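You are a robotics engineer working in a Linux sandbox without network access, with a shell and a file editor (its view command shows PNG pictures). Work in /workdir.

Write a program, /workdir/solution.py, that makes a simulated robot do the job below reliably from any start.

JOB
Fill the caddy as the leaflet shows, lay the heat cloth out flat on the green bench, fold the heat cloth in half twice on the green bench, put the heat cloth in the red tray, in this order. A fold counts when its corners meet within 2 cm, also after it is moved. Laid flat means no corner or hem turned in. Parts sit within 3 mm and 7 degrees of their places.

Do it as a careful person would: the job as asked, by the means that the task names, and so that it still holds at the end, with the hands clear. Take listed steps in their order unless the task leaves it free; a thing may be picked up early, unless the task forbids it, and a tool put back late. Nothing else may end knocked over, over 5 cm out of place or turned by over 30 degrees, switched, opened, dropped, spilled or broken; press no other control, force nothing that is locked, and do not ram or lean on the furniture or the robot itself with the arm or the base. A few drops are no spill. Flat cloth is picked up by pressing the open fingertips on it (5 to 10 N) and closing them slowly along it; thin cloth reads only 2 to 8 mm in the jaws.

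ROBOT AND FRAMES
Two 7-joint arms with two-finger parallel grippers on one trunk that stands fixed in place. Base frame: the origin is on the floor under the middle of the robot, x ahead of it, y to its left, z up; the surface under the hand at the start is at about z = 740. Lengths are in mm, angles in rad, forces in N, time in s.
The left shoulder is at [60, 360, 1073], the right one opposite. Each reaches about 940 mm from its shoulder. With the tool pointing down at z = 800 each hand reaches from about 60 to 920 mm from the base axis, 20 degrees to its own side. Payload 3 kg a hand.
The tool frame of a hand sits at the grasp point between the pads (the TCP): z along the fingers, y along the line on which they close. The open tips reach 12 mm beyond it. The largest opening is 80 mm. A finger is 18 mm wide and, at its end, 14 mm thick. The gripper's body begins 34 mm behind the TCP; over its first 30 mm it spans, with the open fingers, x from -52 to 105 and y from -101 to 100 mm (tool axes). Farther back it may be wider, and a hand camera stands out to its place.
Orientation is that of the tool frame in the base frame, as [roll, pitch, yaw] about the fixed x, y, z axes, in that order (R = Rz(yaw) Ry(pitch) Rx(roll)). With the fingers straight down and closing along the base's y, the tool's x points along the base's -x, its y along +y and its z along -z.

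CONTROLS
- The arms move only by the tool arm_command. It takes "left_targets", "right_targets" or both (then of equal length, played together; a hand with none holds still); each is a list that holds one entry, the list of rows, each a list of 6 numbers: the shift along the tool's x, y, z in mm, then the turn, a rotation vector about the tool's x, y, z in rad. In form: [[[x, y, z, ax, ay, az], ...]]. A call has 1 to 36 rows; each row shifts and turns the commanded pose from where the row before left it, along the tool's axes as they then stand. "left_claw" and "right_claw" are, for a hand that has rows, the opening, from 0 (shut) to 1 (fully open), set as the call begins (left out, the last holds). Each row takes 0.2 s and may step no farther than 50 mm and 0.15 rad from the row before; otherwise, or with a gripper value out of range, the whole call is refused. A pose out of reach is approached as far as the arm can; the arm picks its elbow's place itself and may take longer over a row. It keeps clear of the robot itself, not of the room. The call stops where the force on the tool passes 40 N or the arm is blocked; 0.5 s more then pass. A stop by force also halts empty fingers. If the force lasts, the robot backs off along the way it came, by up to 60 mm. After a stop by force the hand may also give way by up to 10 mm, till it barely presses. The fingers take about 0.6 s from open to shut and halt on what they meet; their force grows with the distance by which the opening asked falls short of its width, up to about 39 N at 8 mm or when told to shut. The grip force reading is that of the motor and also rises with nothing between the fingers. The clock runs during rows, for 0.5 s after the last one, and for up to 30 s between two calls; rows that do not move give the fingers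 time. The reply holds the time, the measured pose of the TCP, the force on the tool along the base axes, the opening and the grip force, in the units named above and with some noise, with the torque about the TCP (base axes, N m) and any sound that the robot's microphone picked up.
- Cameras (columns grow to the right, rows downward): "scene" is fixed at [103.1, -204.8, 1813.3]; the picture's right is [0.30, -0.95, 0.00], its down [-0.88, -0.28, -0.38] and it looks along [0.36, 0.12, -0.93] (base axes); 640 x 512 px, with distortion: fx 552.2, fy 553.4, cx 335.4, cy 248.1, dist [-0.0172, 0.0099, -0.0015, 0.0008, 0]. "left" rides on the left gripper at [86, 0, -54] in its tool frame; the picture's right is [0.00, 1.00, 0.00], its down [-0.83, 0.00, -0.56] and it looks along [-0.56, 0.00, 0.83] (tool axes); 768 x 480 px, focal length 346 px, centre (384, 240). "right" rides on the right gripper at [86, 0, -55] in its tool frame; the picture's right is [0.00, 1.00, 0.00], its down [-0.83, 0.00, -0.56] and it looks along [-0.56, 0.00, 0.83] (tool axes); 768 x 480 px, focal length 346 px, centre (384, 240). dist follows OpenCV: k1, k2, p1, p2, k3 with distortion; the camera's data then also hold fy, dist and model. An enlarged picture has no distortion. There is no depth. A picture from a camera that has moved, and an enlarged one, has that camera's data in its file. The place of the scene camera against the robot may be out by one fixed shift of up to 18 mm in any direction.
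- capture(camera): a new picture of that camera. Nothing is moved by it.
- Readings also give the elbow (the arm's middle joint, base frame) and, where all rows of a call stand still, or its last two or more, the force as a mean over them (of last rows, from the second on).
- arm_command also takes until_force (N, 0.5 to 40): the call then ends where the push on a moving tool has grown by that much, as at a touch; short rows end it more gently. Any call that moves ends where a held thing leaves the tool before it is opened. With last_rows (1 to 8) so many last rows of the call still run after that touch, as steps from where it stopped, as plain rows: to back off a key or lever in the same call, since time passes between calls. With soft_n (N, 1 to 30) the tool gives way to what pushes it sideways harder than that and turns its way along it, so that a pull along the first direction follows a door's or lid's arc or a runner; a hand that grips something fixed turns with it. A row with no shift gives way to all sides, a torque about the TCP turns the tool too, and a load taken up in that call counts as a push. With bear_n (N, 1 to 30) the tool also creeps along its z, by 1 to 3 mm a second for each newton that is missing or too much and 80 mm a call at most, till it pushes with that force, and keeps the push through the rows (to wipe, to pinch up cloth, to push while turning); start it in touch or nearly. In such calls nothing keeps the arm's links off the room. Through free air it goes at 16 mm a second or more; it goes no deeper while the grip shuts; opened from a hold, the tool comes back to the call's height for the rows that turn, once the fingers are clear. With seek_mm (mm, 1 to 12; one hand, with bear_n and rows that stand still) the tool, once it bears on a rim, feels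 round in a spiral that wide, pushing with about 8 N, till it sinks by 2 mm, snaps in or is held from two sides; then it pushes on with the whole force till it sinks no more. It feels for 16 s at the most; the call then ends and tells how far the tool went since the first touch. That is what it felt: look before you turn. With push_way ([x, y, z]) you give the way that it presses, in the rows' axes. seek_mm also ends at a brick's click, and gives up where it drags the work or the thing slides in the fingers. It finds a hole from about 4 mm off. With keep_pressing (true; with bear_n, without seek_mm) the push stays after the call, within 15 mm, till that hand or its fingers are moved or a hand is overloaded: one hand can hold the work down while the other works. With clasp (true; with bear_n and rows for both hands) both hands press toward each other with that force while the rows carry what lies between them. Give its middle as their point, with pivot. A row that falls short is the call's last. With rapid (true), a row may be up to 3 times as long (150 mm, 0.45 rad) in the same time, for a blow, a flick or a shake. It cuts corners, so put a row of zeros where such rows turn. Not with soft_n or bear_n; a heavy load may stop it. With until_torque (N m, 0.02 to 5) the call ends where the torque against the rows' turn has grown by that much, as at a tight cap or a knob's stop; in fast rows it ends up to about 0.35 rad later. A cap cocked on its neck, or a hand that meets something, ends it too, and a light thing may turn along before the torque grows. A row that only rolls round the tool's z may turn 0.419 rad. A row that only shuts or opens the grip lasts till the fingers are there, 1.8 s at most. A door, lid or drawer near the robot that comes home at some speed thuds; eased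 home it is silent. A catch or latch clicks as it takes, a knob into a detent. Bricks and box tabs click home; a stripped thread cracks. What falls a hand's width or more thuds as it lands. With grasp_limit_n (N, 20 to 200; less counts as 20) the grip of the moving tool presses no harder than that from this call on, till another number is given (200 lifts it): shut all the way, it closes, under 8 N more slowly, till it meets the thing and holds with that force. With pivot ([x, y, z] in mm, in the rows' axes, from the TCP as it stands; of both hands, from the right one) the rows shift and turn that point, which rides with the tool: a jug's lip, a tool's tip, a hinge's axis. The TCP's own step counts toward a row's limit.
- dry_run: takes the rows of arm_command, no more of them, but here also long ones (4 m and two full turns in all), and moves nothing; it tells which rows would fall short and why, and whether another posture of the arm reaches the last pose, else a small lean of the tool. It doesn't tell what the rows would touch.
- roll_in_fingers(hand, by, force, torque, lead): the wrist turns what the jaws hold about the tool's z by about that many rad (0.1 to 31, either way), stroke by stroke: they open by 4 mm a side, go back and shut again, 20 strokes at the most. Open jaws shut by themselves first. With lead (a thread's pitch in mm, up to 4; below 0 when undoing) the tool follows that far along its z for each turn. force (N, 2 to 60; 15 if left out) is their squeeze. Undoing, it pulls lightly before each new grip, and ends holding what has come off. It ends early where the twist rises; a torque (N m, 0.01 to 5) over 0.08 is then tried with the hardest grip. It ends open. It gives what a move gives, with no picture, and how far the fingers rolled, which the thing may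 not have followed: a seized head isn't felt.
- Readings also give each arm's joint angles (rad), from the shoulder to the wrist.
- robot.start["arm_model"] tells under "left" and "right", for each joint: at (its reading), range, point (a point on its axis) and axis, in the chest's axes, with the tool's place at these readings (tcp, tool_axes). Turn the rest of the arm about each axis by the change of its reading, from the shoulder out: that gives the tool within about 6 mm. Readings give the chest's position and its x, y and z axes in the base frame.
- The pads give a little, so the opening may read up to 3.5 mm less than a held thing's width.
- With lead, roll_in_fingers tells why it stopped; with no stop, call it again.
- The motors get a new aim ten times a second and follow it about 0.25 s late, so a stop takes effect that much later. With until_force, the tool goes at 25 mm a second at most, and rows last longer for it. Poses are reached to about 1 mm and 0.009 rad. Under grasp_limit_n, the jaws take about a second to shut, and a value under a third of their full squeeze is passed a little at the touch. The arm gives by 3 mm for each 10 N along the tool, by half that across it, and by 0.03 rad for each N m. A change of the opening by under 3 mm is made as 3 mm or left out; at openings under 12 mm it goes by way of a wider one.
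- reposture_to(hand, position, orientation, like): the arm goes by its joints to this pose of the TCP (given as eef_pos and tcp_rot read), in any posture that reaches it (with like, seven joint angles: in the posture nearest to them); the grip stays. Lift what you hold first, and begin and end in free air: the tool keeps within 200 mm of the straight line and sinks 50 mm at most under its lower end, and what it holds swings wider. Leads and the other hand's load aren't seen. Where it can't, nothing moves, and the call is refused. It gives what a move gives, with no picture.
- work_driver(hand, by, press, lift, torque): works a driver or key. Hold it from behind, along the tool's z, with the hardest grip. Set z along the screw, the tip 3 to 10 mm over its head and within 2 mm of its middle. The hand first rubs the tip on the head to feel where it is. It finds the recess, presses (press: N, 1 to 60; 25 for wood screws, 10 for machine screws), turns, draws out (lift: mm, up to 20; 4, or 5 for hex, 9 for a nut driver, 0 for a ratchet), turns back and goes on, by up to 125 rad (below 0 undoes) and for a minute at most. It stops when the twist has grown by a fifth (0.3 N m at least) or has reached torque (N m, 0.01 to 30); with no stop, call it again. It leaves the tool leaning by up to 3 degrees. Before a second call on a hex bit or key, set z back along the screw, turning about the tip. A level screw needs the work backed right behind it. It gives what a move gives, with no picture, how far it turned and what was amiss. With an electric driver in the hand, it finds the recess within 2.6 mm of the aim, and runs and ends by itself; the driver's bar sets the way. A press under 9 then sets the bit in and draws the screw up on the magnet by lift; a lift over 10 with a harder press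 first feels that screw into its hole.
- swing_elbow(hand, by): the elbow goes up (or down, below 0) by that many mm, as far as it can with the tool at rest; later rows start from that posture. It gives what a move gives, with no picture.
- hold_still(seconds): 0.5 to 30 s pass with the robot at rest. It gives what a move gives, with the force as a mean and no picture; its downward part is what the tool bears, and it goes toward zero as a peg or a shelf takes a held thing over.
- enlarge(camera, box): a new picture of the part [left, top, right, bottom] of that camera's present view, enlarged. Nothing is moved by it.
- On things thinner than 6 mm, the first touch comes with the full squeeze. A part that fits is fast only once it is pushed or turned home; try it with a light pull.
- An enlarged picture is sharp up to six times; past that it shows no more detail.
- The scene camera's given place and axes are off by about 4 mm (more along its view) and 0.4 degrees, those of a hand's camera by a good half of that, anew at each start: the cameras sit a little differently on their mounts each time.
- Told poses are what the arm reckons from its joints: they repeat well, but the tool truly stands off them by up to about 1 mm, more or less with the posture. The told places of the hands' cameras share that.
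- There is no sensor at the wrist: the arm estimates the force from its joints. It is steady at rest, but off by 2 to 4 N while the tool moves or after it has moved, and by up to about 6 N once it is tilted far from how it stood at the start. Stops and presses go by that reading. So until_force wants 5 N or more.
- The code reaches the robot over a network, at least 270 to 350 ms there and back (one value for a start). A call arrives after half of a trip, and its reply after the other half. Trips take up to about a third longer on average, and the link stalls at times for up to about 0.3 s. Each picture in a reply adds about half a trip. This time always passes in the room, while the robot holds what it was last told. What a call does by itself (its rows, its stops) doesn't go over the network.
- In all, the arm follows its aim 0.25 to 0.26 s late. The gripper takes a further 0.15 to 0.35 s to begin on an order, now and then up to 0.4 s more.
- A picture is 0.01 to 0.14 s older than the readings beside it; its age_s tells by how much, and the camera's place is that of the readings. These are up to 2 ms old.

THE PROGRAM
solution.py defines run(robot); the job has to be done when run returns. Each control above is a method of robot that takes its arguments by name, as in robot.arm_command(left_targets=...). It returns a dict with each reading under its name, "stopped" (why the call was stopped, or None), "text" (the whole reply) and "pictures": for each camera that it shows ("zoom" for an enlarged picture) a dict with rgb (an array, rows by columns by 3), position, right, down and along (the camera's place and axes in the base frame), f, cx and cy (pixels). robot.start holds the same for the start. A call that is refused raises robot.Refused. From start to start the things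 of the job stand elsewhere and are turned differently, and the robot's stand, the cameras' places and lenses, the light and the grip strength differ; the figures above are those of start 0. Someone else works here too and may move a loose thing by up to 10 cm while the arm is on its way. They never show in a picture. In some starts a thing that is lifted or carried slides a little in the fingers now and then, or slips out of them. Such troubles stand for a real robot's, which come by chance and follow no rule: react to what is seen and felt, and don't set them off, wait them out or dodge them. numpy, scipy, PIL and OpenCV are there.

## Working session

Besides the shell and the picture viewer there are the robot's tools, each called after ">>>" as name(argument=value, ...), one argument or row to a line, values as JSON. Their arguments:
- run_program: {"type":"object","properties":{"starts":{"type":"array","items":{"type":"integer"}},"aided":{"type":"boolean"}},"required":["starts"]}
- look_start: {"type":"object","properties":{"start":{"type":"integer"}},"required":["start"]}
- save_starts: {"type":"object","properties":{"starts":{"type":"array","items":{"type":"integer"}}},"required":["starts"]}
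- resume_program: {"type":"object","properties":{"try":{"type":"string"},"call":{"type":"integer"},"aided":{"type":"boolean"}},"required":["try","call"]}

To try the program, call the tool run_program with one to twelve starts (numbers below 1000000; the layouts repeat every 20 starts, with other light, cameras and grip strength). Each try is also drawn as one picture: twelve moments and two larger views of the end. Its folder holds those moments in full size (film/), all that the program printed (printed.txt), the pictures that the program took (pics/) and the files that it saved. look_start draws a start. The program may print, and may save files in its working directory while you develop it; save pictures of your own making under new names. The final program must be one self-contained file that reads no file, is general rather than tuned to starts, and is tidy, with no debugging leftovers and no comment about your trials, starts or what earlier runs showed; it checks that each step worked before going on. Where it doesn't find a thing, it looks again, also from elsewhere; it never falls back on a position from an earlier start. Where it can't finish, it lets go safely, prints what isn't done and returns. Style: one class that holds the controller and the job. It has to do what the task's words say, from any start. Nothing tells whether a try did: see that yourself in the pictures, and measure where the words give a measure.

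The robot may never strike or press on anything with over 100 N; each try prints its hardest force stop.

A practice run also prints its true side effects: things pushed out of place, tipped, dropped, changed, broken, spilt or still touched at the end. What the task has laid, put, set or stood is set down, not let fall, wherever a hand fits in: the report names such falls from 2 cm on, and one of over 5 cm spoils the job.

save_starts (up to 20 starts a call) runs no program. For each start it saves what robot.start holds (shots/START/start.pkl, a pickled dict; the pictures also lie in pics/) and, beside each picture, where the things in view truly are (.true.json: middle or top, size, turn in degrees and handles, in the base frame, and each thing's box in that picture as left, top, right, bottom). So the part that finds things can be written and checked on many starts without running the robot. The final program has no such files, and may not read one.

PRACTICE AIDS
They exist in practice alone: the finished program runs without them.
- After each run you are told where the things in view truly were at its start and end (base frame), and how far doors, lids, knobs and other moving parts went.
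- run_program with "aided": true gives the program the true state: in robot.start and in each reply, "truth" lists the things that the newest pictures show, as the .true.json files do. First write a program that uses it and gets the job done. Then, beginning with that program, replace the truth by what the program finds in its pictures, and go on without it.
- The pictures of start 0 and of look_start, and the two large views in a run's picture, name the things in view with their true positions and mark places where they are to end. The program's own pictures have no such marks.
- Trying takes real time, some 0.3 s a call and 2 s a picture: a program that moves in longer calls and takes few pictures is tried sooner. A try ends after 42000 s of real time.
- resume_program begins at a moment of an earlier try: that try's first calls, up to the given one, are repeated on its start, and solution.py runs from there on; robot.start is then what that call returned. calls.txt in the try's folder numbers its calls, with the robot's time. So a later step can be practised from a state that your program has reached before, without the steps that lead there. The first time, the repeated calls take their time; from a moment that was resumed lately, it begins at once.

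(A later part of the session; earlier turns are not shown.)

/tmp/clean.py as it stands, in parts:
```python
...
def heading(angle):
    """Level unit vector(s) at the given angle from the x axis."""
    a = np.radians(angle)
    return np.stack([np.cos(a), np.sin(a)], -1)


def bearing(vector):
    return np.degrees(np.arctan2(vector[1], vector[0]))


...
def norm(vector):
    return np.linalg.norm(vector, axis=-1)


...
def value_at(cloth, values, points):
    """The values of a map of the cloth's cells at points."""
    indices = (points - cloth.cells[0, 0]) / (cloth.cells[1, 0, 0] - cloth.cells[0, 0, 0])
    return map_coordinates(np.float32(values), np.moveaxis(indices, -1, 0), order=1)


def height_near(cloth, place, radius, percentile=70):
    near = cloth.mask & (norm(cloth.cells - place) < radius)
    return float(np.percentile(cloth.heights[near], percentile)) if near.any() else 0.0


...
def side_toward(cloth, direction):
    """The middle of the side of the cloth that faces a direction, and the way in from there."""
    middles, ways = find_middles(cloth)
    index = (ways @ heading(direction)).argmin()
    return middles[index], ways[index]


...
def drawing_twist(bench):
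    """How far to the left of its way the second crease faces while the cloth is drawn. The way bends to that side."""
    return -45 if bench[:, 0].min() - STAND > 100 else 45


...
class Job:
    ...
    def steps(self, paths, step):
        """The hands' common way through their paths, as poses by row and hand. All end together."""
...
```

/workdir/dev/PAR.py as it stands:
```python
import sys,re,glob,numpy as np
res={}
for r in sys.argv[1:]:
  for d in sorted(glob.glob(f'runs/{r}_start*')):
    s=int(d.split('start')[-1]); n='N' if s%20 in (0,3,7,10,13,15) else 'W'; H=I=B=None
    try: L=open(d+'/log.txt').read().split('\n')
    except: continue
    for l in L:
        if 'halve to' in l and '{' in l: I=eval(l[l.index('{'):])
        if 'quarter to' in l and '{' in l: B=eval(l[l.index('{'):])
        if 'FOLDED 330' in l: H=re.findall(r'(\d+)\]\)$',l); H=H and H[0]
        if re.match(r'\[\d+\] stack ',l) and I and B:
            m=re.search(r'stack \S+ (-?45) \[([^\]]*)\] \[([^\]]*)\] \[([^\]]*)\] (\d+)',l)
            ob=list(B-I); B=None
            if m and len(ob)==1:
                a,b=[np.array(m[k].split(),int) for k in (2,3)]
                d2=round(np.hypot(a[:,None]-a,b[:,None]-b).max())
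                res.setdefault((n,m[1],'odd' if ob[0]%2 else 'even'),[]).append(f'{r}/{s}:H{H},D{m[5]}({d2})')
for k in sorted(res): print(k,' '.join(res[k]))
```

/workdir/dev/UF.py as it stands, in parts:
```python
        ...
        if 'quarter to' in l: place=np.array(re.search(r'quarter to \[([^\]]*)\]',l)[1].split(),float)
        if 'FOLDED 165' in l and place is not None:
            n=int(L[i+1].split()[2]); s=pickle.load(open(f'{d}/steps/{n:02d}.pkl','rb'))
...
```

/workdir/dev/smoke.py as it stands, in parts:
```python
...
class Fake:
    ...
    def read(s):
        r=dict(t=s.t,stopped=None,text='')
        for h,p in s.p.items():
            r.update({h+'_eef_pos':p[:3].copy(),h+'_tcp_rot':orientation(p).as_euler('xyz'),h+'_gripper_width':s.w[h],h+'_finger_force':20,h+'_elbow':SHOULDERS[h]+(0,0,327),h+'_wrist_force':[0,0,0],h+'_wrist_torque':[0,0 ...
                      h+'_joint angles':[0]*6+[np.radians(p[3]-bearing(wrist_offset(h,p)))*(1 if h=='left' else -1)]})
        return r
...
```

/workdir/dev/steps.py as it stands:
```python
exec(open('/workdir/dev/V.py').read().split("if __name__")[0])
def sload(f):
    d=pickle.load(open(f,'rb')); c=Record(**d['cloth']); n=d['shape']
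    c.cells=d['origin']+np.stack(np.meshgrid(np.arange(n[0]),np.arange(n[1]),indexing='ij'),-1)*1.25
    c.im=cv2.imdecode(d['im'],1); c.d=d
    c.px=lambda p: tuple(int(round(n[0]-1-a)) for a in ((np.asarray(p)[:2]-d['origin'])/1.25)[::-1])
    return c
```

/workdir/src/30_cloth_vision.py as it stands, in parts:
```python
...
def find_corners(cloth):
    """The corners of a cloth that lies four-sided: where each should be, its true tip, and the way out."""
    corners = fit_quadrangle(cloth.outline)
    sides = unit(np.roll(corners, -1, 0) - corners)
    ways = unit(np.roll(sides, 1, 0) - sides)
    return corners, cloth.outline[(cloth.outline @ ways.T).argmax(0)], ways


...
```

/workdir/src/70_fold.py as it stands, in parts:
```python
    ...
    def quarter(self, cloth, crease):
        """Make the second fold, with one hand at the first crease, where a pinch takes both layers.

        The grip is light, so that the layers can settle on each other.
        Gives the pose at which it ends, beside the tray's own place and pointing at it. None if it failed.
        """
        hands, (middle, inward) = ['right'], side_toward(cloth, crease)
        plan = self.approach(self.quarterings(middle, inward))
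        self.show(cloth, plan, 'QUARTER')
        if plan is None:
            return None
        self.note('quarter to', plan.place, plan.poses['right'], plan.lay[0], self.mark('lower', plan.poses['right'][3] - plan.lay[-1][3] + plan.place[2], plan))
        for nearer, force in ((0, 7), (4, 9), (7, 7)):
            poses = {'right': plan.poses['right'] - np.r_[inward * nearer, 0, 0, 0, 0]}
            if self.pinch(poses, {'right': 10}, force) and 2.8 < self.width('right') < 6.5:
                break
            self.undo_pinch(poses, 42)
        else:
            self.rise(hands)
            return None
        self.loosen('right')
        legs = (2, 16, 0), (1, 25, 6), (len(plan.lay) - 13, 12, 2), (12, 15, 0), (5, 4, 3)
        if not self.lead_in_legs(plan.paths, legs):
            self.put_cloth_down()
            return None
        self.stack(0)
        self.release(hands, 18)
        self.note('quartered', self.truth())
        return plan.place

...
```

View /workdir/v/m.png

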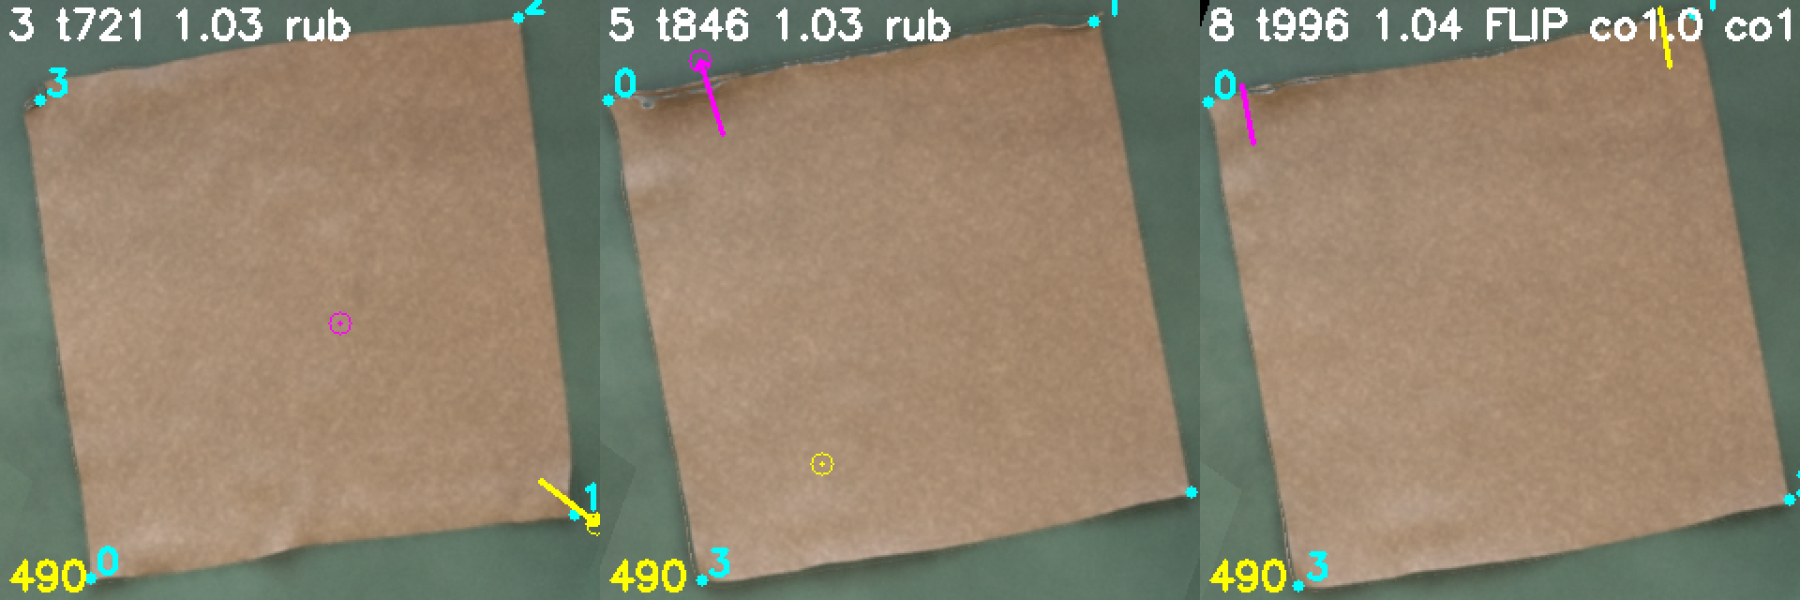

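```bash
cd /workdir && cat > dev/FN2.py <<'E'
import sys,re; exec(open('/workdir/dev/steps.py').read())
ims=[]
for r in sys.argv[1:]:
  for d in sorted(glob.glob(f'/workdir/runs/{r}_start*')):
    if not os.path.exists(d+'/log.txt'): continue
    L=open(d+'/log.txt').read().split('\n'); q=None
    for i,l in enumerate(L):
        m=re.match(r'\[\d+\] quarter to \[(.*?)\]',l)
        if m: q=np.array(m[1].split(),float)
        m=re.match(r'\[\d+\] fin \[(.*?)\] corner \[(.*?)\] angle (\S+)',l)
        if not m or q is None: continue
        foot,corner=(np.array(m[k].split(),float) for k in (1,2)); angle=float(m[3])
        st=next((re.search(r'STEP (\d+)',x)[1] for x in L[i:] if 'STEP' in x),None)
        if st is None: continue
        held=next((x for x in L[i+1:] if 'fin ' in x),'')
        c=sload(f'{d}/steps/{int(st):02d}.pkl'); k=c.d['known']; tw=drawing_twist(k['bench']); out=heading(angle+tw); al=heading(angle-tw)
        rel=q[:2]+heading(q[2])*88+heading(q[2]+tw)*5
        o=(c.outline-foot)@np.array([out,al]).T; near=np.abs(o[:,1])<9
        hs=[value_at(c,c.heights,(foot+out*x+al*np.arange(-8,9,2)[:,None])) for x in range(14,-30,-4)]
        w=held.split('fin ')[-1][:8]
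        print(d[-12:],st,w,'foot-rel',((foot-rel)@np.array([out,al]).T).round(),'edge',o[near,0].max().round(),np.round(np.median(hs,1)).astype(int))
E
python dev/FN2.py 152 155 158 162 163 166 2>&1 | tail -70; grep -A12 "'right_claw': 46" runs/166_start488/trace.txt | sed -E 's/\[4[0-9.]+, 3[0-9.]+, 10[0-9.]+\][^|]*\|//; s/ q\[.*//' | tail -11
```

```text
152_start300 10 held 3.2 foot-rel [-43. -41.] edge 12.0 [ 9 12 14 16 11  8  8  7  7  6  6]
152_start301 11 held 3.4 foot-rel [-43. -38.] edge 13.0 [11 14 17 17 11  9  9  8  7  6  6]
152_start302 30 held 4.0 foot-rel [-31. -48.] edge 13.0 [10 14 16 19 13 12 10  8  8  8  7]
152_start303 12 held 5.1 foot-rel [-29. -48.] edge 13.0 [11 14 15 15 12 10 10  9  9  9  9]
152_start306 16 held 3.9 foot-rel [4. 6.] edge 14.0 [ 9 12 14 15 10 10  9  9  9  9  8]
152_start307 31 held 4.0 foot-rel [-44. -40.] edge 11.0 [10 12 14 15 13 10 10  9  9  9  9]
152_start313 28 held 3.7 foot-rel [-38. -41.] edge 14.0 [ 8 10 12 14  7  7  7  6  6  6  6]
155_start320 10 held 0.0 foot-rel [11.  5.] edge 12.0 [ 6 10 13 15 17  9  9  9  8  8  7]
155_start320 12 held 3.7 foot-rel [12.  5.] edge 11.0 [ 3  7  9 11 10  9 10  9  8  8  7]
155_start321 12 held 3.9 foot-rel [-41. -44.] edge 13.0 [13 15 17 19 11 11 10  9  9  9  9]
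155_start322 12 held 3.6 foot-rel [-34. -44.] edge 14.0 [11 13 15 15  9  8  8  8  6  6  6]
155_start324 9 held 3.9 foot-rel [10.  6.] edge 13.0 [ 8 12 15 17 12 10 10 10  9 10 10]
155_start325 31 held 4.2 foot-rel [-29. -50.] edge 13.0 [10 13 15 15 11 11 11 10 10 10  6]
155_start326 9 held 3.3 foot-rel [6. 2.] edge 13.0 [ 8 12 14 16 13 11 11 10 10 10 10]
155_start327 18 [ 522.22 foot-rel [-31. -45.] edge 13.0 [ 8 10 12 12  9  9  8  8  7  6  6]
155_start327 20  foot-rel [-30. -45.] edge 13.0 [ 5  8 10 12  6  6  6  6  6  5  5]
155_start328 9 held 0.0 foot-rel [6. 5.] edge 13.0 [ 7 11 13 15  9  8  8  7  7  7  6]
155_start328 11 held 6.7 foot-rel [8. 6.] edge 14.0 [ 8 11 13 13  9  8  9  9  9  9 10]
155_start329 9 held 3.5 foot-rel [5. 5.] edge 13.0 [ 9 13 15 19 17 10 10 10 10  9 10]
155_start330 21 held 4.3 foot-rel [-1.  8.] edge 14.0 [ 7 10 12 14  9  8  7  7  7  7  7]
158_start342 8 held 3.9 foot-rel [6. 7.] edge 12.0 [ 8 12 15 17 10 10 10 10  9  8  8]
158_start349 11 held 4.1 foot-rel [-36. -42.] edge 12.0 [ 9 13 15 17 16 13 13 12 12 12 12]
158_start350 16 held 3.6 foot-rel [-22. -22.] edge 14.0 [10 12 14 14 11 10 10 10 10  9  9]
158_start359 16 held 4.0 foot-rel [-36. -47.] edge 13.0 [ 8 12 14 14  7  8  7  6  5  5  6]
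162_start423 8 held 0.0 foot-rel [9. 7.] edge 12.0 [10 11 14 17 19 10  8  9  8  8  8]
162_start428 13 held 4.2 foot-rel [-42. -39.] edge 14.0 [11 13 15 14 11 11 11 11 11 11 11]
162_start453 9 held 5.3 foot-rel [1. 9.] edge 19.0 [11 13 14 11 10 10 10 10 10 11 11]
163_start461 9 held 4.2 foot-rel [8. 3.] edge 12.0 [ 7 11 14 17 19  9  9  9  8  8  8]
163_start464 8 held 4.1 foot-rel [6. 5.] edge 14.0 [ 9 13 15 17 10 10 10  8  8  8  7]
163_start466 7 held 0.0 foot-rel [11.  3.] edge 12.0 [ 9 12 15 18 21 12  9  9  8  7  7]
163_start466 9 held 0.0 foot-rel [15.  3.] edge 14.0 [ 7 10 12 14 10 10 10 10  9  8  8]
163_start469 8 held 5.3 foot-rel [6. 3.] edge 14.0 [11 15 17 19 16 13 12 13 12 13 11]
163_start470 9 held 5.0 foot-rel [8. 7.] edge 13.0 [ 8 12 14 17 19  8  9  9  8  9  8]
163_start472 21 held 3.9 foot-rel [6. 4.] edge 14.0 [10 14 17 19 21 11 11 11  9  9  9]
163_start475 7 held 4.2 foot-rel [5. 4.] edge 14.0 [10 12 14 13 10  9  9  8  9  9  8]
163_start478 9 held 3.6 foot-rel [7. 5.] edge 14.0 [10 14 17 18 13 10  9  9  8  8  7]
166_start480 8 held 4.8 foot-rel [14.  5.] edge 12.0 [ 7 10 12 15 17 10  9  9  9  9  8]
166_start483 8 held 0.0 foot-rel [11.  7.] edge 12.0 [ 8 12 15 17 16 11  9  9  9  9  8]
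166_start484 10 held 5.1 foot-rel [11.  9.] edge 13.0 [ 7 12 15 17 17  9  9  9  8  8  8]
166_start485 13 held 4.3 foot-rel [-29. -46.] edge 12.0 [13 17 19 21 19 14 12 12 11 11 10]
166_start486 7 held 3.7 foot-rel [11.  8.] edge 13.0 [ 8 11 14 16 14 10 10  9  9  9  8]
166_start488 9 held 0.0 foot-rel [12.  4.] edge 13.0 [ 9 13 15 19 18 10 10 10  8  8  8]
166_start488 11 [ 633.22 foot-rel [23.  1.] edge 14.0 [4 7 9 9 8 8 8 7 6 6 6]
166_start488 13  foot-rel [23.  2.] edge 14.0 [3 5 8 9 8 8 8 6 6 6 6]
166_start489 9 held 5.5 foot-rel [-31. -43.] edge 13.0 [11 14 16 17 10  9  8  7  7  7  6]
166_start491 9 held 4.0 foot-rel [3. 6.] edge 13.0 [10 13 15 17 12 10 10  9  7  6  6]
825.4 arm_c {'right_targets': 5} [399.4, 328.8, 1078.7] w79.5 g0.0 F[0, 0, 2]
827.4 arm_c {'right_targets': 3, 'right_claw': 36.0} [399.5, 328.8, 1078.7] w79.5 g0.1 F[0, 0, 2]
828.8 arm_c {'right_targets': 3, 'right_claw': 36.0} [399.4, 328.8, 1078.7] w79.5 g0.0 F[0, 0, 2]
830.2 arm_c {'right_targets': 3, 'right_claw': 24.0} [399.4, 328.8, 1078.7] w79.5 g0.0 F[0, 0, 2]
831.6 arm_c {'right_targets': 3, 'right_claw': 13.0} [399.4, 328.8, 1078.7] w79.5 g0.0 F[0, 0, 2]
832.9 arm_c {'right_targets': 2} [399.4, 328.8, 1078.7] w79.5 g0.1 F[0, 0, 2]
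834.5 arm_c {'right_targets': 2, 'right_claw': 0.0} [399.4, 328.8, 1078.7] w79.5 g0.1 F[0, 0, 2]
838.1 arm_c {'right_targets': 2, 'right_claw': 18.0} [399.5, 328.8, 1078.7] w79.5 g0.0 F[0, 0, 2]
839.5 arm_c {'right_targets': 3} [399.5, 328.8, 1078.7] w79.5 g0.0 F[0, 0, 2]
841.5 arm_c {'right_targets': 6} [399.6, 328.9, 1078.6] w79.5 g0.1 F[0, 0, 1]
846.8 arm_c {'right_targets': 22, 'right_claw': 80.0} [399.5, 328.8, 1078.7] w79.5 g0.1 F[1, -1, 1]
```

```bash
cd /workdir && sed -n 1,94p src/30_cloth_vision.py; cat > dev/TX.py <<'E'
import sys,re; exec(open('/workdir/dev/steps.py').read())
def canon(c,corners,n=220):
    g=c.im.astype(np.float32).mean(-1); N=g.shape[0]
    src=np.float32([(N-1-(p-c.d['origin'])/1.25)[::-1] for p in corners]); dst=np.float32([(0,0),(n,0),(n,n),(0,n)])
    w=np.log(cv2.warpPerspective(g,cv2.getPerspectiveTransform(src,dst),(n,n))+5)
    w=cv2.GaussianBlur(w,(0,0),S1)-cv2.GaussianBlur(w,(0,0),S2); return np.clip(w,-0.02,0.02)
S1,S2=float(os.environ.get('S1',0.8)),float(os.environ.get('S2',3))
def score(a,b): return np.mean([cv2.matchTemplate(a[i-8:i+58,j-8:j+58],np.ascontiguousarray(b[i:i+50,j:j+50]),cv2.TM_CCOEFF_NORMED).max() for i in (35,85,135) for j in (35,85,135)])
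ref0=None
for r in sys.argv[1:]:
  for d in sorted(glob.glob(f'/workdir/runs/{r}_start*')):
    ref=None
    for i,f in enumerate(sorted(glob.glob(d+'/steps/*.pkl'))):
        c=sload(f); p=c.d['plan']
        if not (p and list(p.pinches.values())[0].__dict__.get('kind')=='fold' and c.d['truth']): continue
        co=find_corners(c)[0]; T=np.array(c.d['truth']['own_corners'])[:,:2]; co=co[[norm(co-t).argmin() for t in T]]
        w=canon(c,co); ref0=w if ref0 is None else ref0
        sc=lambda R: np.round([score(R,np.rot90(x,k)) for x in (w,w.T) for k in range(4)],2)
        print(d[-12:],i+1,'diag',round(norm(co[0]-co[2])-norm(co[1]-co[3])),'' if ref is None else sc(ref),'| other',sc(ref0)[0])
        ref=w if ref is None else ref
E
python dev/TX.py 158 160 163 166
```

```text
# ---------------------------------------------------------------- seeing the cloth

CLOTH = 330.0
CLOTH_TOP = BENCH + 1.5
INSET = 25.0  # how far from a corner the fingers take a hem


def height_map(views, cells):
    """The height of the surface over each cell, from where the grain of the views agrees best.

    Where glare leaves no grain, it is taken to be low.
    """
    def smooth(image, width):
        return cv2.GaussianBlur(image, (0, 0), width)

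    grains = []
    for view in views:
        grey = np.log(view.rgb.mean(-1) + 10)
        grain = smooth(grey, 0.8) - smooth(grey, 3.0)
        grains.append(np.dstack([grain / np.sqrt(smooth(grain ** 2, 3.0) + 1e-5), view.free]))
    levels = np.r_[np.arange(-3, 15, 1.0), np.arange(15, 70, 2.0)]
    agreement = []
    for level in levels:
        seen = [sample(view, grain, at(cells, BENCH + level)) for view, grain in zip(views, grains)]
        pairs = [(one[..., 1] * other[..., 1], one[..., 0] * other[..., 0]) for one, other in combinations(seen, 2)]
        agreement.append(smooth(sum(free * match for free, match in pairs), 3.0)
                         / np.maximum(smooth(sum(free for free, _ in pairs), 3.0), 0.5))
    glare = np.max([sample(view, view.rgb[..., 1], at(cells, CLOTH_TOP)) for view in views], 0) > 245
    return np.float32(np.where(glare & (np.max(agreement, 0) < 0.35), 3, levels[np.argmax(agreement, 0)]))


def mounting_shift(views, cells):
    """How far a camera is out sideways, from two views that it took at one place, half a turn apart."""
    points, step = at(cells, CLOTH_TOP), cells[1, 0, 0] - cells[0, 0, 0]
    first, second = (cv2.GaussianBlur(blend([view], 'bench', points)[0], (0, 0), 2) for view in views)
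    free = grown(blend(views, 'bench', points)[1] > 1.99, -12)
    with suppress(cv2.error):
        warp = cv2.findTransformECC(first, second, np.eye(2, 3, dtype=np.float32), cv2.MOTION_TRANSLATION,
                                    (3, 50, 1e-5), np.uint8(free), 5)[1]
        return np.clip(warp[::-1, 2] * step @ views[0].axes[:2, :2] / 2, -9, 9)
    return np.zeros(2)


def outline_of(mask, cells, spacing=2.0):
    """The border of a mask as evenly spaced points, counterclockwise."""
    border = max(cv2.findContours(np.uint8(mask), cv2.RETR_EXTERNAL, cv2.CHAIN_APPROX_NONE)[0], key=len)[:, 0]
    points = cells[border[:, 1], border[:, 0]]
    points = sum(np.roll(points, shift, 0) * weight for shift, weight in ((-1, 0.25), (0, 0.5), (1, 0.25)))
    if cv2.contourArea(np.float32(points), oriented=True) < 0:
        points = points[::-1]
    lengths = np.r_[0, np.cumsum(norm(np.diff(points, axis=0)))]
    return np.column_stack([np.interp(np.arange(0, lengths[-1], spacing), lengths, axis) for axis in points.T])


def find_cloth(views, cells, allowed):
    """The cloth as the views show it: its mask, heights, outline and share of its full area. Or None."""
    step = cells[1, 0, 0] - cells[0, 0, 0]
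    colour, _ = blend(views, 'cloth', at(cells, CLOTH_TOP))
    mask = largest(opened(binary_fill_holes((colour > 0.6) & allowed), 2 / step))
    if mask.sum() * step ** 2 < 0.05 * CLOTH ** 2:
        return None
    heights = cv2.medianBlur(height_map(views, cells), 5)
    return Record(cells=cells, mask=mask, heights=heights, outline=outline_of(mask, cells),
                  centre=cells[mask].mean(0), share=mask.sum() * step ** 2 / CLOTH ** 2)


def value_at(cloth, values, points):
    """The values of a map of the cloth's cells at points."""
    indices = (points - cloth.cells[0, 0]) / (cloth.cells[1, 0, 0] - cloth.cells[0, 0, 0])
    return map_coordinates(np.float32(values), np.moveaxis(indices, -1, 0), order=1)


def height_near(cloth, place, radius, percentile=70):
    near = cloth.mask & (norm(cloth.cells - place) < radius)
    return float(np.percentile(cloth.heights[near], percentile)) if near.any() else 0.0


def meeting(first, second):
    """Where two lines meet, each given by a point and a direction."""
    normal = across(second[1])
    slope = first[1] @ normal
    return first[0] + first[1] * ((second[0] - first[0]) @ normal) / (slope if abs(slope) > 1e-6 else 1e-6)


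def find_tips(outline, reach, widest):
    """The inner angle at each point of an outline, over so many points to either side, and a mask of its tips."""
    back, ahead = (np.roll(outline, shift, 0) - outline for shift in (reach, -reach))
    angles = (bearing(back.T) - bearing(ahead.T)) % 360
    return angles, (angles == minimum_filter1d(angles, 2 * reach - 1, mode='wrap')) & (angles < widest)


def find_holds(cloth, deep=0):
158_start342 4 diag 6  | other 1.0
158_start349 5 diag 9  | other 0.8
158_start350 10 diag -1  | other 0.15
158_start352 4 diag 7  | other 0.79
158_start355 4 diag 13  | other 0.65
158_start359 10 diag -4  | other 0.16
158_start360 4 diag 6  | other 0.77
158_start363 10 diag 2  | other 0.14
158_start370 4 diag 4  | other 0.8
158_start373 3 diag 7  | other 0.7
160_start401 5 diag 3  | other 0.74
160_start401 17 diag 3 [0.15 0.11 0.16 0.13 0.16 0.12 0.14 0.12] | other 0.16
160_start403 5 diag 3  | other 0.74
160_start403 13 diag -14 [0.65 0.12 0.14 0.13 0.15 0.12 0.15 0.12] | other 0.64
160_start403 18 diag -3 [0.72 0.13 0.15 0.13 0.14 0.11 0.14 0.14] | other 0.74
160_start404 6 diag 6  | other 0.76
160_start405 5 diag 9  | other 0.77
160_start406 5 diag 12  | other 0.77
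160_start406 13 diag 12 [0.63 0.12 0.15 0.12 0.15 0.11 0.15 0.12] | other 0.66
160_start407 11 diag -1  | other 0.16
160_start408 4 diag 1  | other 0.75
160_start409 6 diag 4  | other 0.14
160_start410 6 diag 4  | other 0.72
160_start410 15 diag -14 [0.7  0.13 0.14 0.13 0.14 0.13 0.16 0.12] | other 0.7
160_start412 15 diag 4  | other 0.15
160_start413 3 diag 6  | other 0.77
160_start413 9 diag 4 [0.84 0.13 0.14 0.13 0.15 0.14 0.16 0.12] | other 0.8
163_start460 4 diag 5  | other 0.73
163_start460 14 diag 5 [0.76 0.12 0.15 0.13 0.14 0.12 0.16 0.12] | other 0.75
163_start460 21 diag 12 [0.68 0.12 0.14 0.12 0.13 0.13 0.14 0.11] | other 0.69
163_start461 5 diag -4  | other 0.74
163_start463 4 diag 9  | other 0.75
163_start463 12 diag 5 [0.16 0.11 0.14 0.12 0.14 0.11 0.14 0.12] | other 0.15
163_start464 4 diag 7  | other 0.8
163_start466 3 diag 7  | other 0.68
163_start466 16 diag 15 [0.16 0.11 0.16 0.13 0.18 0.11 0.15 0.12] | other 0.16
163_start467 8 diag 12  | other 0.67
163_start467 19 diag -8 [0.15 0.11 0.15 0.13 0.13 0.11 0.14 0.12] | other 0.15
163_start467 25 diag 1 [0.15 0.12 0.15 0.12 0.14 0.12 0.14 0.1 ] | other 0.15
163_start469 4 diag 6  | other 0.77
163_start470 5 diag 6  | other 0.74
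163_start472 17 diag -15  | other 0.65
163_start473 6 diag 8  | other 0.77
163_start475 3 diag 7  | other 0.76
163_start478 5 diag 7  | other 0.78
166_start480 4 diag 8  | other 0.71
166_start483 4 diag 3  | other 0.77
166_start484 6 diag 4  | other 0.64
166_start485 7 diag 0  | other 0.76
166_start486 3 diag 6  | other 0.73
166_start488 5 diag 2  | other 0.79
166_start489 3 diag 14  | other 0.76
166_start491 5 diag 10  | other 0.72
```

```bash
cd /workdir && dev/S2.sh 160 | cut -c1-250; dev/S2.sh 163 | cut -c1-250; python dev/PAR.py 160 163
```

```text
401 |125: .4 hch hhc .8 hcc H+6 !slip Q+13 hcc |690: .5 hcc .4 hch .7 .7 hhc r hcc r H+37 !slip Q+24 r Q+25 UNF dev time limit
402 |126: .3 hch .8 hcc .8 r .8 r .8 r .8 r .8 r .8 r .8 r .8 r .8 r .8 !stop r .8 hhc !stop !stop !stop !stop .4 hhc .4 hch !slip hch .5 .5 hhh UNF dev time limit
403 |129: .3 hch hcc r H+8 !slip Q+22 hhh !stop |706: !stop .6 hhc .8 hcc H+29 hcc |1092: hcc H+19 !slip Q+20 r Q+20
404 |122: .3 hcc hcc r r H+10 !stop !slip !stop !stop !stop !stop !stop !stop !stop !stop !stop !stop !stop !stop !stop !stop hh |714: .5 hhc hhc hch .4 .4 hhc .8 hhc .9 r UNF dev time limit
405 |127: .4 hch hcc r H+4 !slip Q+8 hcc |667: .3 hch .4 hcc hcc .9 hhc .9 r .9 r .9 r .9 .9 r UNF dev time limit
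406 |124: .4 .4 hch hcc r H+7 !slip Q+6 hcc !stop !stop !stop !stop !stop |666: hcc hcc H+6 !slip Q+18 hhc hch |1208: .4 hcc UNF dev time limit
407 |130: hcc .3 hhc .4 hcc hch hch r r hcc r H+16 !stop !slip Q+38 r Q+46 UNF dev time limit
408 |124: .4 hcc hcc H+6 !slip !slip Q+5 hcc !stop !stop |637: .3 hcc hhc hcc hch r !stop r r hch !slip UNF dev time limit
409 |126: .3 hhc .4 hcc .7 hcc r .5 H-56 .5 hcc !stop !stop |634: hch .5 hcc !slip hcc r r r hcc r r UNF dev time limit
410 |130: .3 hch .9 hcc hcc r H+6 !slip Q+13 hcc |762: .6 hcc r r H+23 !slip Q+26 hch !stop !stop !stop !stop !stop !stop |1283: !stop UNF dev time limit
412 |125: .3 hcc .4 hhc .7 hcc r hcc !56N hcc r !stop r !stop !stop r r r r r H+13 !slip Q+19 r Q+19 hcc !stop !stop !stop !stop !stop |1306: UNF dev time limit
413 |128: .4 hcc H+12 hcc |425: hcc H+6 !slip Q+24 r Q+22 hcc |862: .6 hcc hcc hcc hcc UNF dev time limit
460 C287 |364: .4 hch hcc H+10 !slip Q+19 hh |855: .4 hhc .6 .6 hcc hcc r H-33 hcc |1379: .5 hch .6 hhc .8 hcc H-18 hch |1877: hcc .4 hhc UNF dev time limit
461 C290 |366: .4 hhc hcc r H+8 !slip !slip !slip Q+14 Q+16 DONE901
463 C323 |403: .3 hch hcc H+9 !slip Q+17 hh |880: .4 hhc hhc H+12 hcc |1371: hcc .7 hcc r r r r !stop !stop r !stop !stop r hcc r r UNF dev time limit
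464 C288 |366: .3 hcc hcc H+11 !slip Q+7 Q+8 DONE862
466 C272 |350: .4 .4 hch H+10 !slip !slip !slip Q+14 Q+14 Q+14 hc |904: .3 !stop !stop !stop !stop !stop !stop hhc .5 .5 hhh !slip hcc H+9 !slip Q+25 hh |1504: .3 hhc .4 hch .6 .6 hch hcc hcc hcc UNF dev time limit
467 C296 |374: hcc .3 hhc hch hch !47N r r H+10 !stop Q+31 hh |1102: .3 hhc .6 hhc .6 hhh hcc r H+8 hcc |1711: hcc H+15 !stop !slip Q+23 r Q+22 hh |2130: UNF dev time limit
469 C371 |451: .3 hcc hcc H+4 !slip Q+14 Q+10 DONE973
470 C287 |362: .3 hch hcc r H+6 !slip Q+9 Q+9 DONE918
472 C305 |380: .3 hcc .4 hhc .8 hch r hcc r hcc .8 hch r r r hcc r r r H+13 Q+19 Q+21 DONE1783
473 C284 |359: .4 hcc hcc r r H+12 !slip Q+20 r Q+20 hh |970: .4 hhc !stop hhc hcc hch hhc r r r r r hcc r UNF dev time limit
475 C282 |363: .4 hcc H+8 !slip Q+12 Q+16 DONE790
478 !slip C342 |417: .4 hcc hcc r H+8 !slip Q+13 Q+9 DONE926
('N', '45', 'even') 160/403:H8,D23(23) 160/407:H16,D39(37) 160/410:H6,D13(13) 160/413:H6,D23(23) 163/467:H10,D31(30) 163/467:H15,D23(19)
('N', '45', 'odd') 160/403:H19,D22(18) 160/410:H23,D25(24) 163/460:H10,D19(17) 163/463:H9,D18(18) 163/470:H6,D9(8) 163/473:H12,D20(17) 163/475:H8,D12(11)
('W', '-45', 'even') 160/401:H37,D25(24) 163/461:H8,D15(15)
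('W', '-45', 'odd') 160/401:H6,D13(11) 160/405:H4,D9(9) 160/406:H7,D6(6) 160/406:H6,D18(15) 160/408:H6,D5(5) 160/412:H13,D19(4) 163/464:H11,D7(6) 163/466:H10,D14(12) 163/466:H9,D25(24) 163/469:H4,D14(14) 163/472:H13,D19(17) 163/478:H8,D13(13)
```

```bash
cd /workdir && cat > dev/CH.py <<'E'
import sys,re; exec(open('/workdir/dev/steps.py').read())
rows=[]
for r in sys.argv[1:]:
  for d in sorted(glob.glob(f'/workdir/runs/{r}_start*')):
    if not os.path.exists(d+'/log.txt'): continue
    L=open(d+'/log.txt').read().split('\n'); q=None; n=0
    for i,l in enumerate(L):
        m=re.match(r'\[\d+\] quarter to \[(.*?)\]',l)
        if m: q=np.array(m[1].split(),float); n+=1
        m=re.match(r'\[\d+\] stack \S+ (\S+) \[(.*?)\] \[(.*?)\] \[(.*?)\] (\d+)',l)
        if not m or 'quartered' not in ' '.join(L[i+1:i+3]): continue
        tw=float(m[1]); a,b,z=(np.array(m[k].split(),int) for k in (2,3,4))
        st=next((re.search(r'STEP (\d+)',x)[1] for x in L[i:i+8] if 'STEP' in x),None)
        if st is None: continue
        c=sload(f'{d}/steps/{int(st):02d}.pkl'); mid,inw=side_toward(c,q[2]+tw); al=heading(bearing(-inw)-2*tw)
        hs=[height_near(c,mid+al*s+inw*10,9,70) for s in (-68,-35,0,35)]
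        end=[re.findall(r'\[(\d+)\]\)$',x) for x in L[i:] if 'FOLDED 165' in x][:4]
        rg=next((x.split()[-2] for x in L[i:] if 'ragged' in x),'')
        rows.append((int(m[5]),f"{d[-12:].replace('_start',':')}:{st} n{n} {'N' if tw>0 else 'W'} a{a} b{b} z{z} D{m[5]} rot {(a[2:].sum()-a[:2].sum()-b[2:].sum()+b[:2].sum())/4:.0f} crease {np.round(hs).astype(int)} rg {rg} {[e[0] for e in end if e]}"))
for _,s in sorted(rows): print(re.sub(r' +',' ',s))
E
python dev/CH.py 152 155 158 160 163 166
```

```text
160:408:7 n1 W a[2 0 4 1] b[ 0 0 -2 2] z[0 1 3 5] D5 rot 1 crease [17 13 9 17] rg 9.59 ['5']
152:306:15 n1 W a[1 0 3 0] b[ 4 0 -1 3] z[0 2 3 4] D6 rot 1 crease [19 10 6 13] rg 105 ['5', '7']
160:406:8 n1 W a[2 0 4 1] b[1 0 2 6] z[0 2 3 3] D6 rot -1 crease [19 14 8 15] rg 8.83 ['6', '18']
155:324:8 n1 W a[-1 0 2 0] b[5 0 0 4] z[0 1 2 7] D7 rot 1 crease [16 8 8 15] rg 12.1 ['9', '7']
155:328:8 n1 W a[ 4 0 1 -1] b[2 0 2 6] z[0 2 3 4] D7 rot -2 crease [21 15 7 14] rg 9.69 ['7', '8', '6']
163:464:7 n1 W a[-2 0 2 1] b[5 0 0 5] z[0 1 3 3] D7 rot 1 crease [19 14 9 15] rg 9.0 ['7', '8']
166:488:8 n1 W a[-3 0 -1 -3] b[ 4 0 -2 1] z[0 2 4 5] D7 rot 1 crease [17 11 14 15] rg 11.4 ['8', '11', '11', '11']
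152:301:8 n1 W a[1 0 3 0] b[0 0 1 4] z[0 2 3 6] D8 rot -1 crease [14 11 11 15] rg 104 ['8', '9', '7']
155:326:8 n1 W a[1 0 7 4] b[ 4 0 -2 1] z[0 2 3 3] D9 rot 4 crease [19 12 9 14] rg 10.82 ['9', '11']
160:405:8 n1 W a[5 0 8 6] b[-2 0 -5 -2] z[0 3 4 5] D9 rot 4 crease [19 14 12 17] rg 9.0 ['8']
163:470:8 n1 N a[-1 0 3 -3] b[-3 0 -5 1] z[0 2 4 7] D9 rot 0 crease [13 11 10 15] rg 10.91 ['9', '9']
155:329:8 n1 W a[-1 0 3 -1] b[ 4 0 -5 -2] z[2 2 2 5] D10 rot 4 crease [15 10 15 17] rg 14.96 ['10', '11']
158:342:7 n1 W a[8 0 5 3] b[-4 0 2 4] z[0 1 2 3] D10 rot -2 crease [19 13 11 15] rg 11.6 ['10', '9']
158:342:7 n1 W a[9 0 5 3] b[-3 0 2 4] z[0 1 2 3] D10 rot -2 crease [19 13 11 15] rg 11.6 ['10', '9']
152:300:7 n1 N a[-1 0 3 -7] b[-4 0 -1 4] z[0 2 3 6] D12 rot -2 crease [15 13 13 15] rg 27 ['12', '12', '10']
163:475:6 n1 N a[-7 0 1 -8] b[ 3 0 -4 2] z[0 1 4 4] D12 rot 1 crease [ 8 7 8 13] rg 16.4 ['12', '16']
166:485:10 n1 W a[ 0 0 1 -4] b[0 0 0 3] z[ 0 3 4 11] D12 rot -2 crease [15 13 13 17] rg 13.91 ['13', '11', '12']
166:486:6 n1 W a[0 0 9 4] b[ 0 0 -8 -2] z[0 2 2 6] D12 rot 6 crease [21 11 8 14] rg 12.53 ['12', '14']
166:491:8 n1 W a[-2 0 -1 -2] b[0 0 0 2] z[ 0 2 4 12] D12 rot -1 crease [19 13 12 17] rg 10.0 ['12', '12']
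160:401:8 n1 W a[-3 0 5 -1] b[ 2 0 -5 -2] z[0 1 7 9] D13 rot 4 crease [15 13 17 17] rg 12.64 ['13', '24', '25']
160:410:9 n1 N a[-1 0 6 -5] b[ -3 0 -11 -4] z[ 0 10 6 7] D13 rot 4 crease [15 13 11 17] rg 18.76 ['13', '26']
163:478:8 n1 W a[-3 0 -5 -6] b[ 3 0 8 11] z[0 2 0 0] D13 rot -6 crease [21 17 7 15] rg 12.52 ['13', '9']
158:349:8 n1 W a[6 0 9 7] b[-8 0 -8 -6] z[ 0 2 10 10] D14 rot 4 crease [19 15 12 17] rg 16.37 ['14', '15', '17']
158:349:8 n1 W a[7 0 9 8] b[-8 0 -8 -5] z[ 0 2 10 11] D14 rot 4 crease [19 15 12 17] rg 16.37 ['14', '15', '17']
163:466:6 n1 W a[ -3 0 -4 -11] b[2 0 0 4] z[0 1 3 9] D14 rot -4 crease [14 10 9 15] rg 7.44 ['14', '14', '14', '25']
163:469:7 n1 W a[-1 0 -3 -5] b[ 4 0 11 13] z[0 6 5 5] D14 rot -7 crease [23 19 11 19] rg 11.18 ['14', '10']
166:480:7 n1 N a[-2 0 6 1] b[ 6 0 -5 3] z[0 2 3 4] D14 rot 4 crease [11 8 11 14] rg 14.74 ['13', '16']
163:461:8 n1 W a[-7 0 6 -6] b[ 2 0 -5 -1] z[0 2 3 4] D15 rot 4 crease [15 13 14 19] rg 11.98 ['14', '16']
152:313:25 n1 N a[-6 0 -1 -6] b[11 0 0 5] z[ 0 5 10 14] D16 rot 1 crease [19 15 10 10] rg 29 ['16', '17', '18']
158:350:13 n1 N a[ 9 0 6 -1] b[ -5 0 -11 0] z[ 0 3 13 11] D16 rot 0 crease [19 19 15 12] rg 17.09 ['16', '17', '17']
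158:350:13 n1 N a[10 0 7 0] b[ -5 0 -11 0] z[ 0 3 13 11] D16 rot 1 crease [19 19 15 12] rg 17.09 ['16', '17', '17']
166:484:9 n1 W a[ -3 0 -6 -11] b[2 0 5 9] z[0 1 5 7] D16 rot -6 crease [13 9 9 14] rg 15.31 ['15', '11']
152:310:15 n1 N a[-3 0 -2 -7] b[ 5 0 8 15] z[ 6 7 8 12] D18 rot -6 crease [ 0 14 12 21] rg ['18']
155:320:9 n1 N a[ -6 0 -3 -13] b[-5 0 -5 7] z[ 0 2 3 11] D18 rot -4 crease [19 15 10 13] rg 18.6 ['19', '20', '18']
160:406:16 n2 W a[ 6 0 -3 -6] b[-4 0 2 5] z[ 1 2 10 11] D18 rot -6 crease [19 17 17 14] rg 16.73 ['18']
163:463:7 n1 N a[-2 0 9 1] b[ 0 0 -14 -6] z[0 2 4 4] D18 rot 8 crease [ 9 7 7 13] rg 20.05 ['17']
152:307:28 n2 N a[-4 0 2 -9] b[-1 0 -8 0] z[ 0 6 7 18] D19 rot 1 crease [17 13 12 12] rg 34 ['19', '19', '17']
160:412:18 n1 W a[-1 0 -1 -4] b[2 0 1 2] z[ 0 1 3 19] D19 rot -1 crease [12 10 10 14] rg 17.0 ['19', '19']
163:460:7 n1 N a[-2 0 7 -4] b[ 3 0 -12 -6] z[ 0 4 7 10] D19 rot 6 crease [ 9 7 8 14] rg 21.75 ['19']
163:472:20 n1 W a[-1 0 8 2] b[ 2 0 -13 -10] z[ 0 2 9 13] D19 rot 9 crease [15 13 14 17] rg 19.68 ['19', '21']
155:325:17 n1 W a[ 3 0 8 -1] b[ 5 0 -7 0] z[ 0 2 3 19] D20 rot 4 crease [11 10 9 14] rg 21.05 ['20', '19', '20', '22']
155:325:28 n2 W a[ 0 0 -7 -3] b[ 1 0 -17 -4] z[ 0 2 3 18] D20 rot 3 crease [ 8 7 8 15] rg 18.91 ['20', '22', '20']
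163:473:9 n1 N a[-2 0 4 -4] b[ 0 0 -16 -8] z[ 0 2 10 17] D20 rot 6 crease [11 11 12 14] rg 22.8 ['20', '20']
155:321:9 n1 W a[-5 0 8 1] b[ 0 0 -10 -5] z[ 0 6 9 19] D21 rot 7 crease [15 13 13 17] rg 18.77 ['20', '17', '13']
155:322:9 n1 W a[-1 0 5 -4] b[ 2 0 -12 -8] z[ 0 1 11 18] D21 rot 6 crease [17 14 13 17] rg 18.27 ['21', '19', '20']
155:330:20 n1 N a[ -6 0 -11 -15] b[3 0 7 7] z[ 0 2 4 15] D21 rot -8 crease [19 15 11 10] rg 14.58 ['22', '17']
158:359:13 n1 W a[-8 0 1 0] b[ 8 0 -5 -3] z[ 1 9 8 17] D21 rot 6 crease [14 13 12 17] rg 18.31 ['23', '23', '22']
166:483:7 n1 N a[-1 0 11 3] b[ -4 0 -17 -12] z[0 2 6 6] D21 rot 10 crease [11 10 12 15] rg 22.73 ['21', '20']
166:489:6 n1 W a[ 2 0 16 12] b[ -2 0 -11 -3] z[ 0 1 8 10] D21 rot 10 crease [19 14 14 17] rg 15.03 ['21', '22', '24']
152:302:27 n1 W a[-2 0 7 5] b[ 2 0 -10 -8] z[ 0 2 4 18] D22 rot 8 crease [14 14 14 19] rg 101 ['22', '21', '20']
158:359:13 n1 W a[-7 0 1 1] b[ 9 0 -5 -4] z[ 0 9 8 16] D22 rot 7 crease [14 13 12 17] rg 18.31 ['23', '23', '22']
158:360:7 n1 N a[ 0 0 2 -10] b[-8 0 -3 7] z[ 0 1 5 14] D22 rot -5 crease [17 13 13 15] rg 21.22 ['22', '21']
160:403:21 n2 N a[-3 0 4 -7] b[ 1 0 -16 -5] z[ 0 1 10 18] D22 rot 6 crease [ 8 7 7 12] rg 23.39 ['20', '20']
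152:303:9 n1 N a[-11 0 3 -10] b[ 4 0 -13 -2] z[0 0 3 6] D23 rot 6 crease [23 19 15 17] rg 32 ['23', '24', '31']
160:403:8 n1 N a[ 0 0 1 -11] b[-7 0 -8 12] z[0 1 1 2] D23 rot -5 crease [19 17 12 13] rg 24.23 ['22', '20', '20']
160:413:12 n1 N a[-5 0 12 -4] b[ 1 0 -14 -3] z[0 1 5 9] D23 rot 8 crease [19 15 13 15] rg 22.48 ['24', '22']
163:467:28 n2 N a[ 0 0 8 -7] b[ -4 0 -11 0] z[ 0 2 1 14] D23 rot 2 crease [15 13 13 17] rg 26.58 ['23', '22']
158:360:7 n1 N a[ 1 0 2 -11] b[-8 0 -3 7] z[ 0 1 6 14] D24 rot -6 crease [17 13 13 15] rg 21.22 ['22', '21']
152:309:18 n1 W a[-1 0 10 2] b[ 6 0 -9 -9] z[ 0 4 5 19] D25 rot 9 crease [14 14 19 19] rg ['24']
155:331:11 n1 W a[ 8 0 12 -4] b[ -2 0 -11 8] z[0 1 2 3] D25 rot 0 crease [19 17 11 15] rg 25.25 ['25']
160:401:20 n2 W a[13 0 22 15] b[16 0 9 9] z[ 0 2 3 20] D25 rot 6 crease [23 19 14 19] rg 20.92 ['24', '25']
160:410:18 n2 N a[-2 0 7 -6] b[ 0 0 -13 7] z[0 2 0 0] D25 rot 2 crease [12 11 10 15] rg 27.08 ['26']
163:466:19 n2 W a[ -7 0 -1 -17] b[ 9 0 -6 12] z[ 0 2 17 9] D25 rot -2 crease [ 9 9 8 15] rg 23.26 ['25']
155:327:15 n1 N a[ 5 0 -11 -2] b[ -4 0 -24 -7] z[ 3 4 3 16] D26 rot 2 crease [17 15 15 12] rg 14.51 ['27', '26', '26', '26']
158:355:7 n1 N a[ -5 0 5 -15] b[ 4 0 1 17] z[0 1 4 0] D26 rot -5 crease [15 21 21 14] rg 29.24 ['27']
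158:355:7 n1 N a[ -4 0 6 -13] b[ 5 0 1 18] z[0 2 4 0] D27 rot -4 crease [15 21 21 14] rg 29.24 ['27']
158:370:7 n1 N a[-17 0 5 -9] b[ 9 0 -9 1] z[3 3 6 6] D28 rot 8 crease [19 14 13 15] rg 28.41 ['29']
155:323:15 n1 N a[-20 0 1 -20] b[16 0 -3 7] z[0 0 7 7] D29 rot 3 crease [21 23 17 17] rg 26.07 ['28', '28']
158:370:7 n1 N a[-16 0 5 -8] b[11 0 -9 2] z[4 3 6 6] D29 rot 8 crease [19 14 13 15] rg 28.41 ['29']
163:467:11 n1 N a[-17 0 0 -25] b[18 0 0 17] z[ 3 8 10 3] D31 rot -2 crease [17 19 17 14] rg 32.02 ['31', '23', '22']
160:407:14 n1 N a[-17 0 10 -5] b[ 11 0 -14 -5] z[ 0 14 13 14] D39 rot 13 crease [15 11 9 13] rg 44.85 ['38', '46']
158:363:13 n1 N a[-27 0 18 12] b[ 15 0 -16 -14] z[ 8 9 1 10] D55 rot 26 crease [14 10 10 17] rg ['54']
158:363:13 n1 N a[-28 0 19 13] b[ 14 0 -14 -13] z[ 8 10 0 10] D55 rot 25 crease [14 10 10 17] rg ['54']
```

```bash
cd /workdir && for d in runs/158_start*; do echo $d; grep -E "stack" $d/log.txt | cut -c1-110 | sed -E 's/ +/ /g'; done | head -90; grep -h "stack" runs/162_start*/log.txt | sed -E 's/ +/ /g' | cut -c1-100; cat dev/run_lab2.py | head -40
```

```text
runs/158_start342
[731] stack 1 -45 [9 0 5 3] [-3 0 2 4] [0 1 2 3] 10 10 4.2
[735] stack 0 -45 [8 0 5 3] [-4 0 2 4] [0 1 2 3] 10 9 4.8
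runs/158_start349
[760] stack 1 -45 [7 0 9 8] [-8 0 -8 -5] [ 0 2 10 11] 14 12 4.9
[764] stack 0 -45 [6 0 9 7] [-8 0 -8 -6] [ 0 2 10 10] 14 12 5.3
runs/158_start350
[1150] stack 1 45 [10 0 7 0] [ -5 0 -11 0] [ 0 3 13 11] 16 13 4.0
[1154] stack 0 45 [ 9 0 6 -1] [ -5 0 -11 0] [ 0 3 13 11] 16 13 4.4
runs/158_start352
runs/158_start353
runs/158_start355
[718] stack 1 45 [ -5 0 5 -15] [ 4 0 1 17] [0 1 4 0] 26 26 4.1
[722] stack 0 45 [ -4 0 6 -13] [ 5 0 1 18] [0 2 4 0] 27 26 4.6
runs/158_start359
[1081] stack 1 -45 [-8 0 1 0] [ 8 0 -5 -3] [ 1 9 8 17] 21 16 5.0
[1085] stack 0 -45 [-7 0 1 1] [ 9 0 -5 -4] [ 0 9 8 16] 22 16 5.0
runs/158_start360
[846] stack 1 45 [ 1 0 2 -11] [-8 0 -3 7] [ 0 1 6 14] 24 19 4.6
[850] stack 0 45 [ 0 0 2 -10] [-8 0 -3 7] [ 0 1 5 14] 22 17 4.9
runs/158_start363
[1183] stack 1 45 [-28 0 19 13] [ 14 0 -14 -13] [ 8 10 0 10] 55 54 4.3
[1187] stack 0 45 [-27 0 18 12] [ 15 0 -16 -14] [ 8 9 1 10] 55 55 4.6
runs/158_start367
runs/158_start370
[909] stack 1 45 [-17 0 5 -9] [ 9 0 -9 1] [3 3 6 6] 28 28 4.1
[913] stack 0 45 [-16 0 5 -8] [11 0 -9 2] [4 3 6 6] 29 28 4.4
runs/158_start373
[505] stack 0 45 [-3 0 -1 -5] [-1 0 0 3] [0 2 7 8] 9 6 4.5
[618] stack 0 -45 [ -3 0 -17 -4] [ 3 0 -19 -1] [ 1 3 4 23] 29 26 4.6
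[693] stack 0 -45 [1 0 5 0] [ 4 0 -2 2] [0 2 1 8] 10 7 4.2
[497] stack 0 -45 [-5 0 13 11] [ 3 0 -13 -10] [0 4 6 7] 25 24 5.0
[739] stack 0 45 [-1 0 -3 -7] [ 4 0 7 12] [ 0 1 10 8] 15 14 5.0
[551] stack 0 -45 [14 0 22 15] [ -8 0 -16 -13] [0 1 0 5] 27 27 4.8
[567] stack 0 -45 [ 6 0 12 13] [ -4 0 -11 -8] [0 1 6 8] 17 16 4.9
# cloth-only lab: parts stay where they stand
DRAWS = (np.inf,)
_room = Job.room_at
def room_at(self, cells):
    r = _room(self, cells)
    for p in (self.loose if self.tray_home is not None else []): r = np.minimum(r, norm(cells - p.pose[:2]) - 25)
    return r
Job.room_at = room_at
def prepare(job):
    views = job.survey(); job.calibrate_camera()
    job.find_loose(views, list(TUBE_COLOURS + ('candle', 'candle', 'block', 'glue')))
    job.see_tray()
    for hand in SHOULDERS: job.align_camera(hand)
    job.tray_home = job.tray; job.make_room(); save_state(job); job.note('ATTEMPT', 0)
def state(job, tag):
    c = job.see_cloth(job.square[:2]); job.show(c, None, tag)
    job.note('RESULT', tag, round(c.share, 2), is_flat(c), [(f.place.round(), round(f.lack), round(f.height), 'T' * bool(f.tent)) for f in find_flaws(c)] if c.share > 0.9 else ''); return c
def run(robot): guarded(Job(Spy(robot)), body)
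START = int(os.getcwd().split('start')[-1]) if 'start' in os.getcwd() else 0
LIMIT = 620
_see = Job.see_cloth
def _limited(self, place):
    if self.readings['t'] > LIMIT + getattr(self, 'grace', 0): raise Unfinished('dev time limit')
    return _see(self, place)
Job.see_cloth = _limited
_legs = Job.lead_in_legs
def _probed(self, paths, legs):
    if len(paths) == 2 and legs[0] == (1, 15, 0):
        for rise in (50, 100, 150):
            self.lead({h: p[0] - (0, 0, 196 - rise, 0, 0, 0) for h, p in paths.items()}, 15)
            for h in paths: self.look(h)
            self.note('probe', rise, self.nv, np.round(_c4(self)).tolist(), [self.pose(h)[:2].round().tolist() for h in SHOULDERS])
    return _legs(self, paths, legs)
Job.lead_in_legs = _probed
def body(job):
    prepare(job)
    cloth = job.spread_cloth(); job.grace = 300
    X = _c4(job); true = bearing(X[1, :2] - X[3, :2]) - job.square[2]
    job.note('BIAS', round(wrap(job.bias, 180)), round(wrap(true, 180))); job.bias = true
    place = job.halve(cloth)
```

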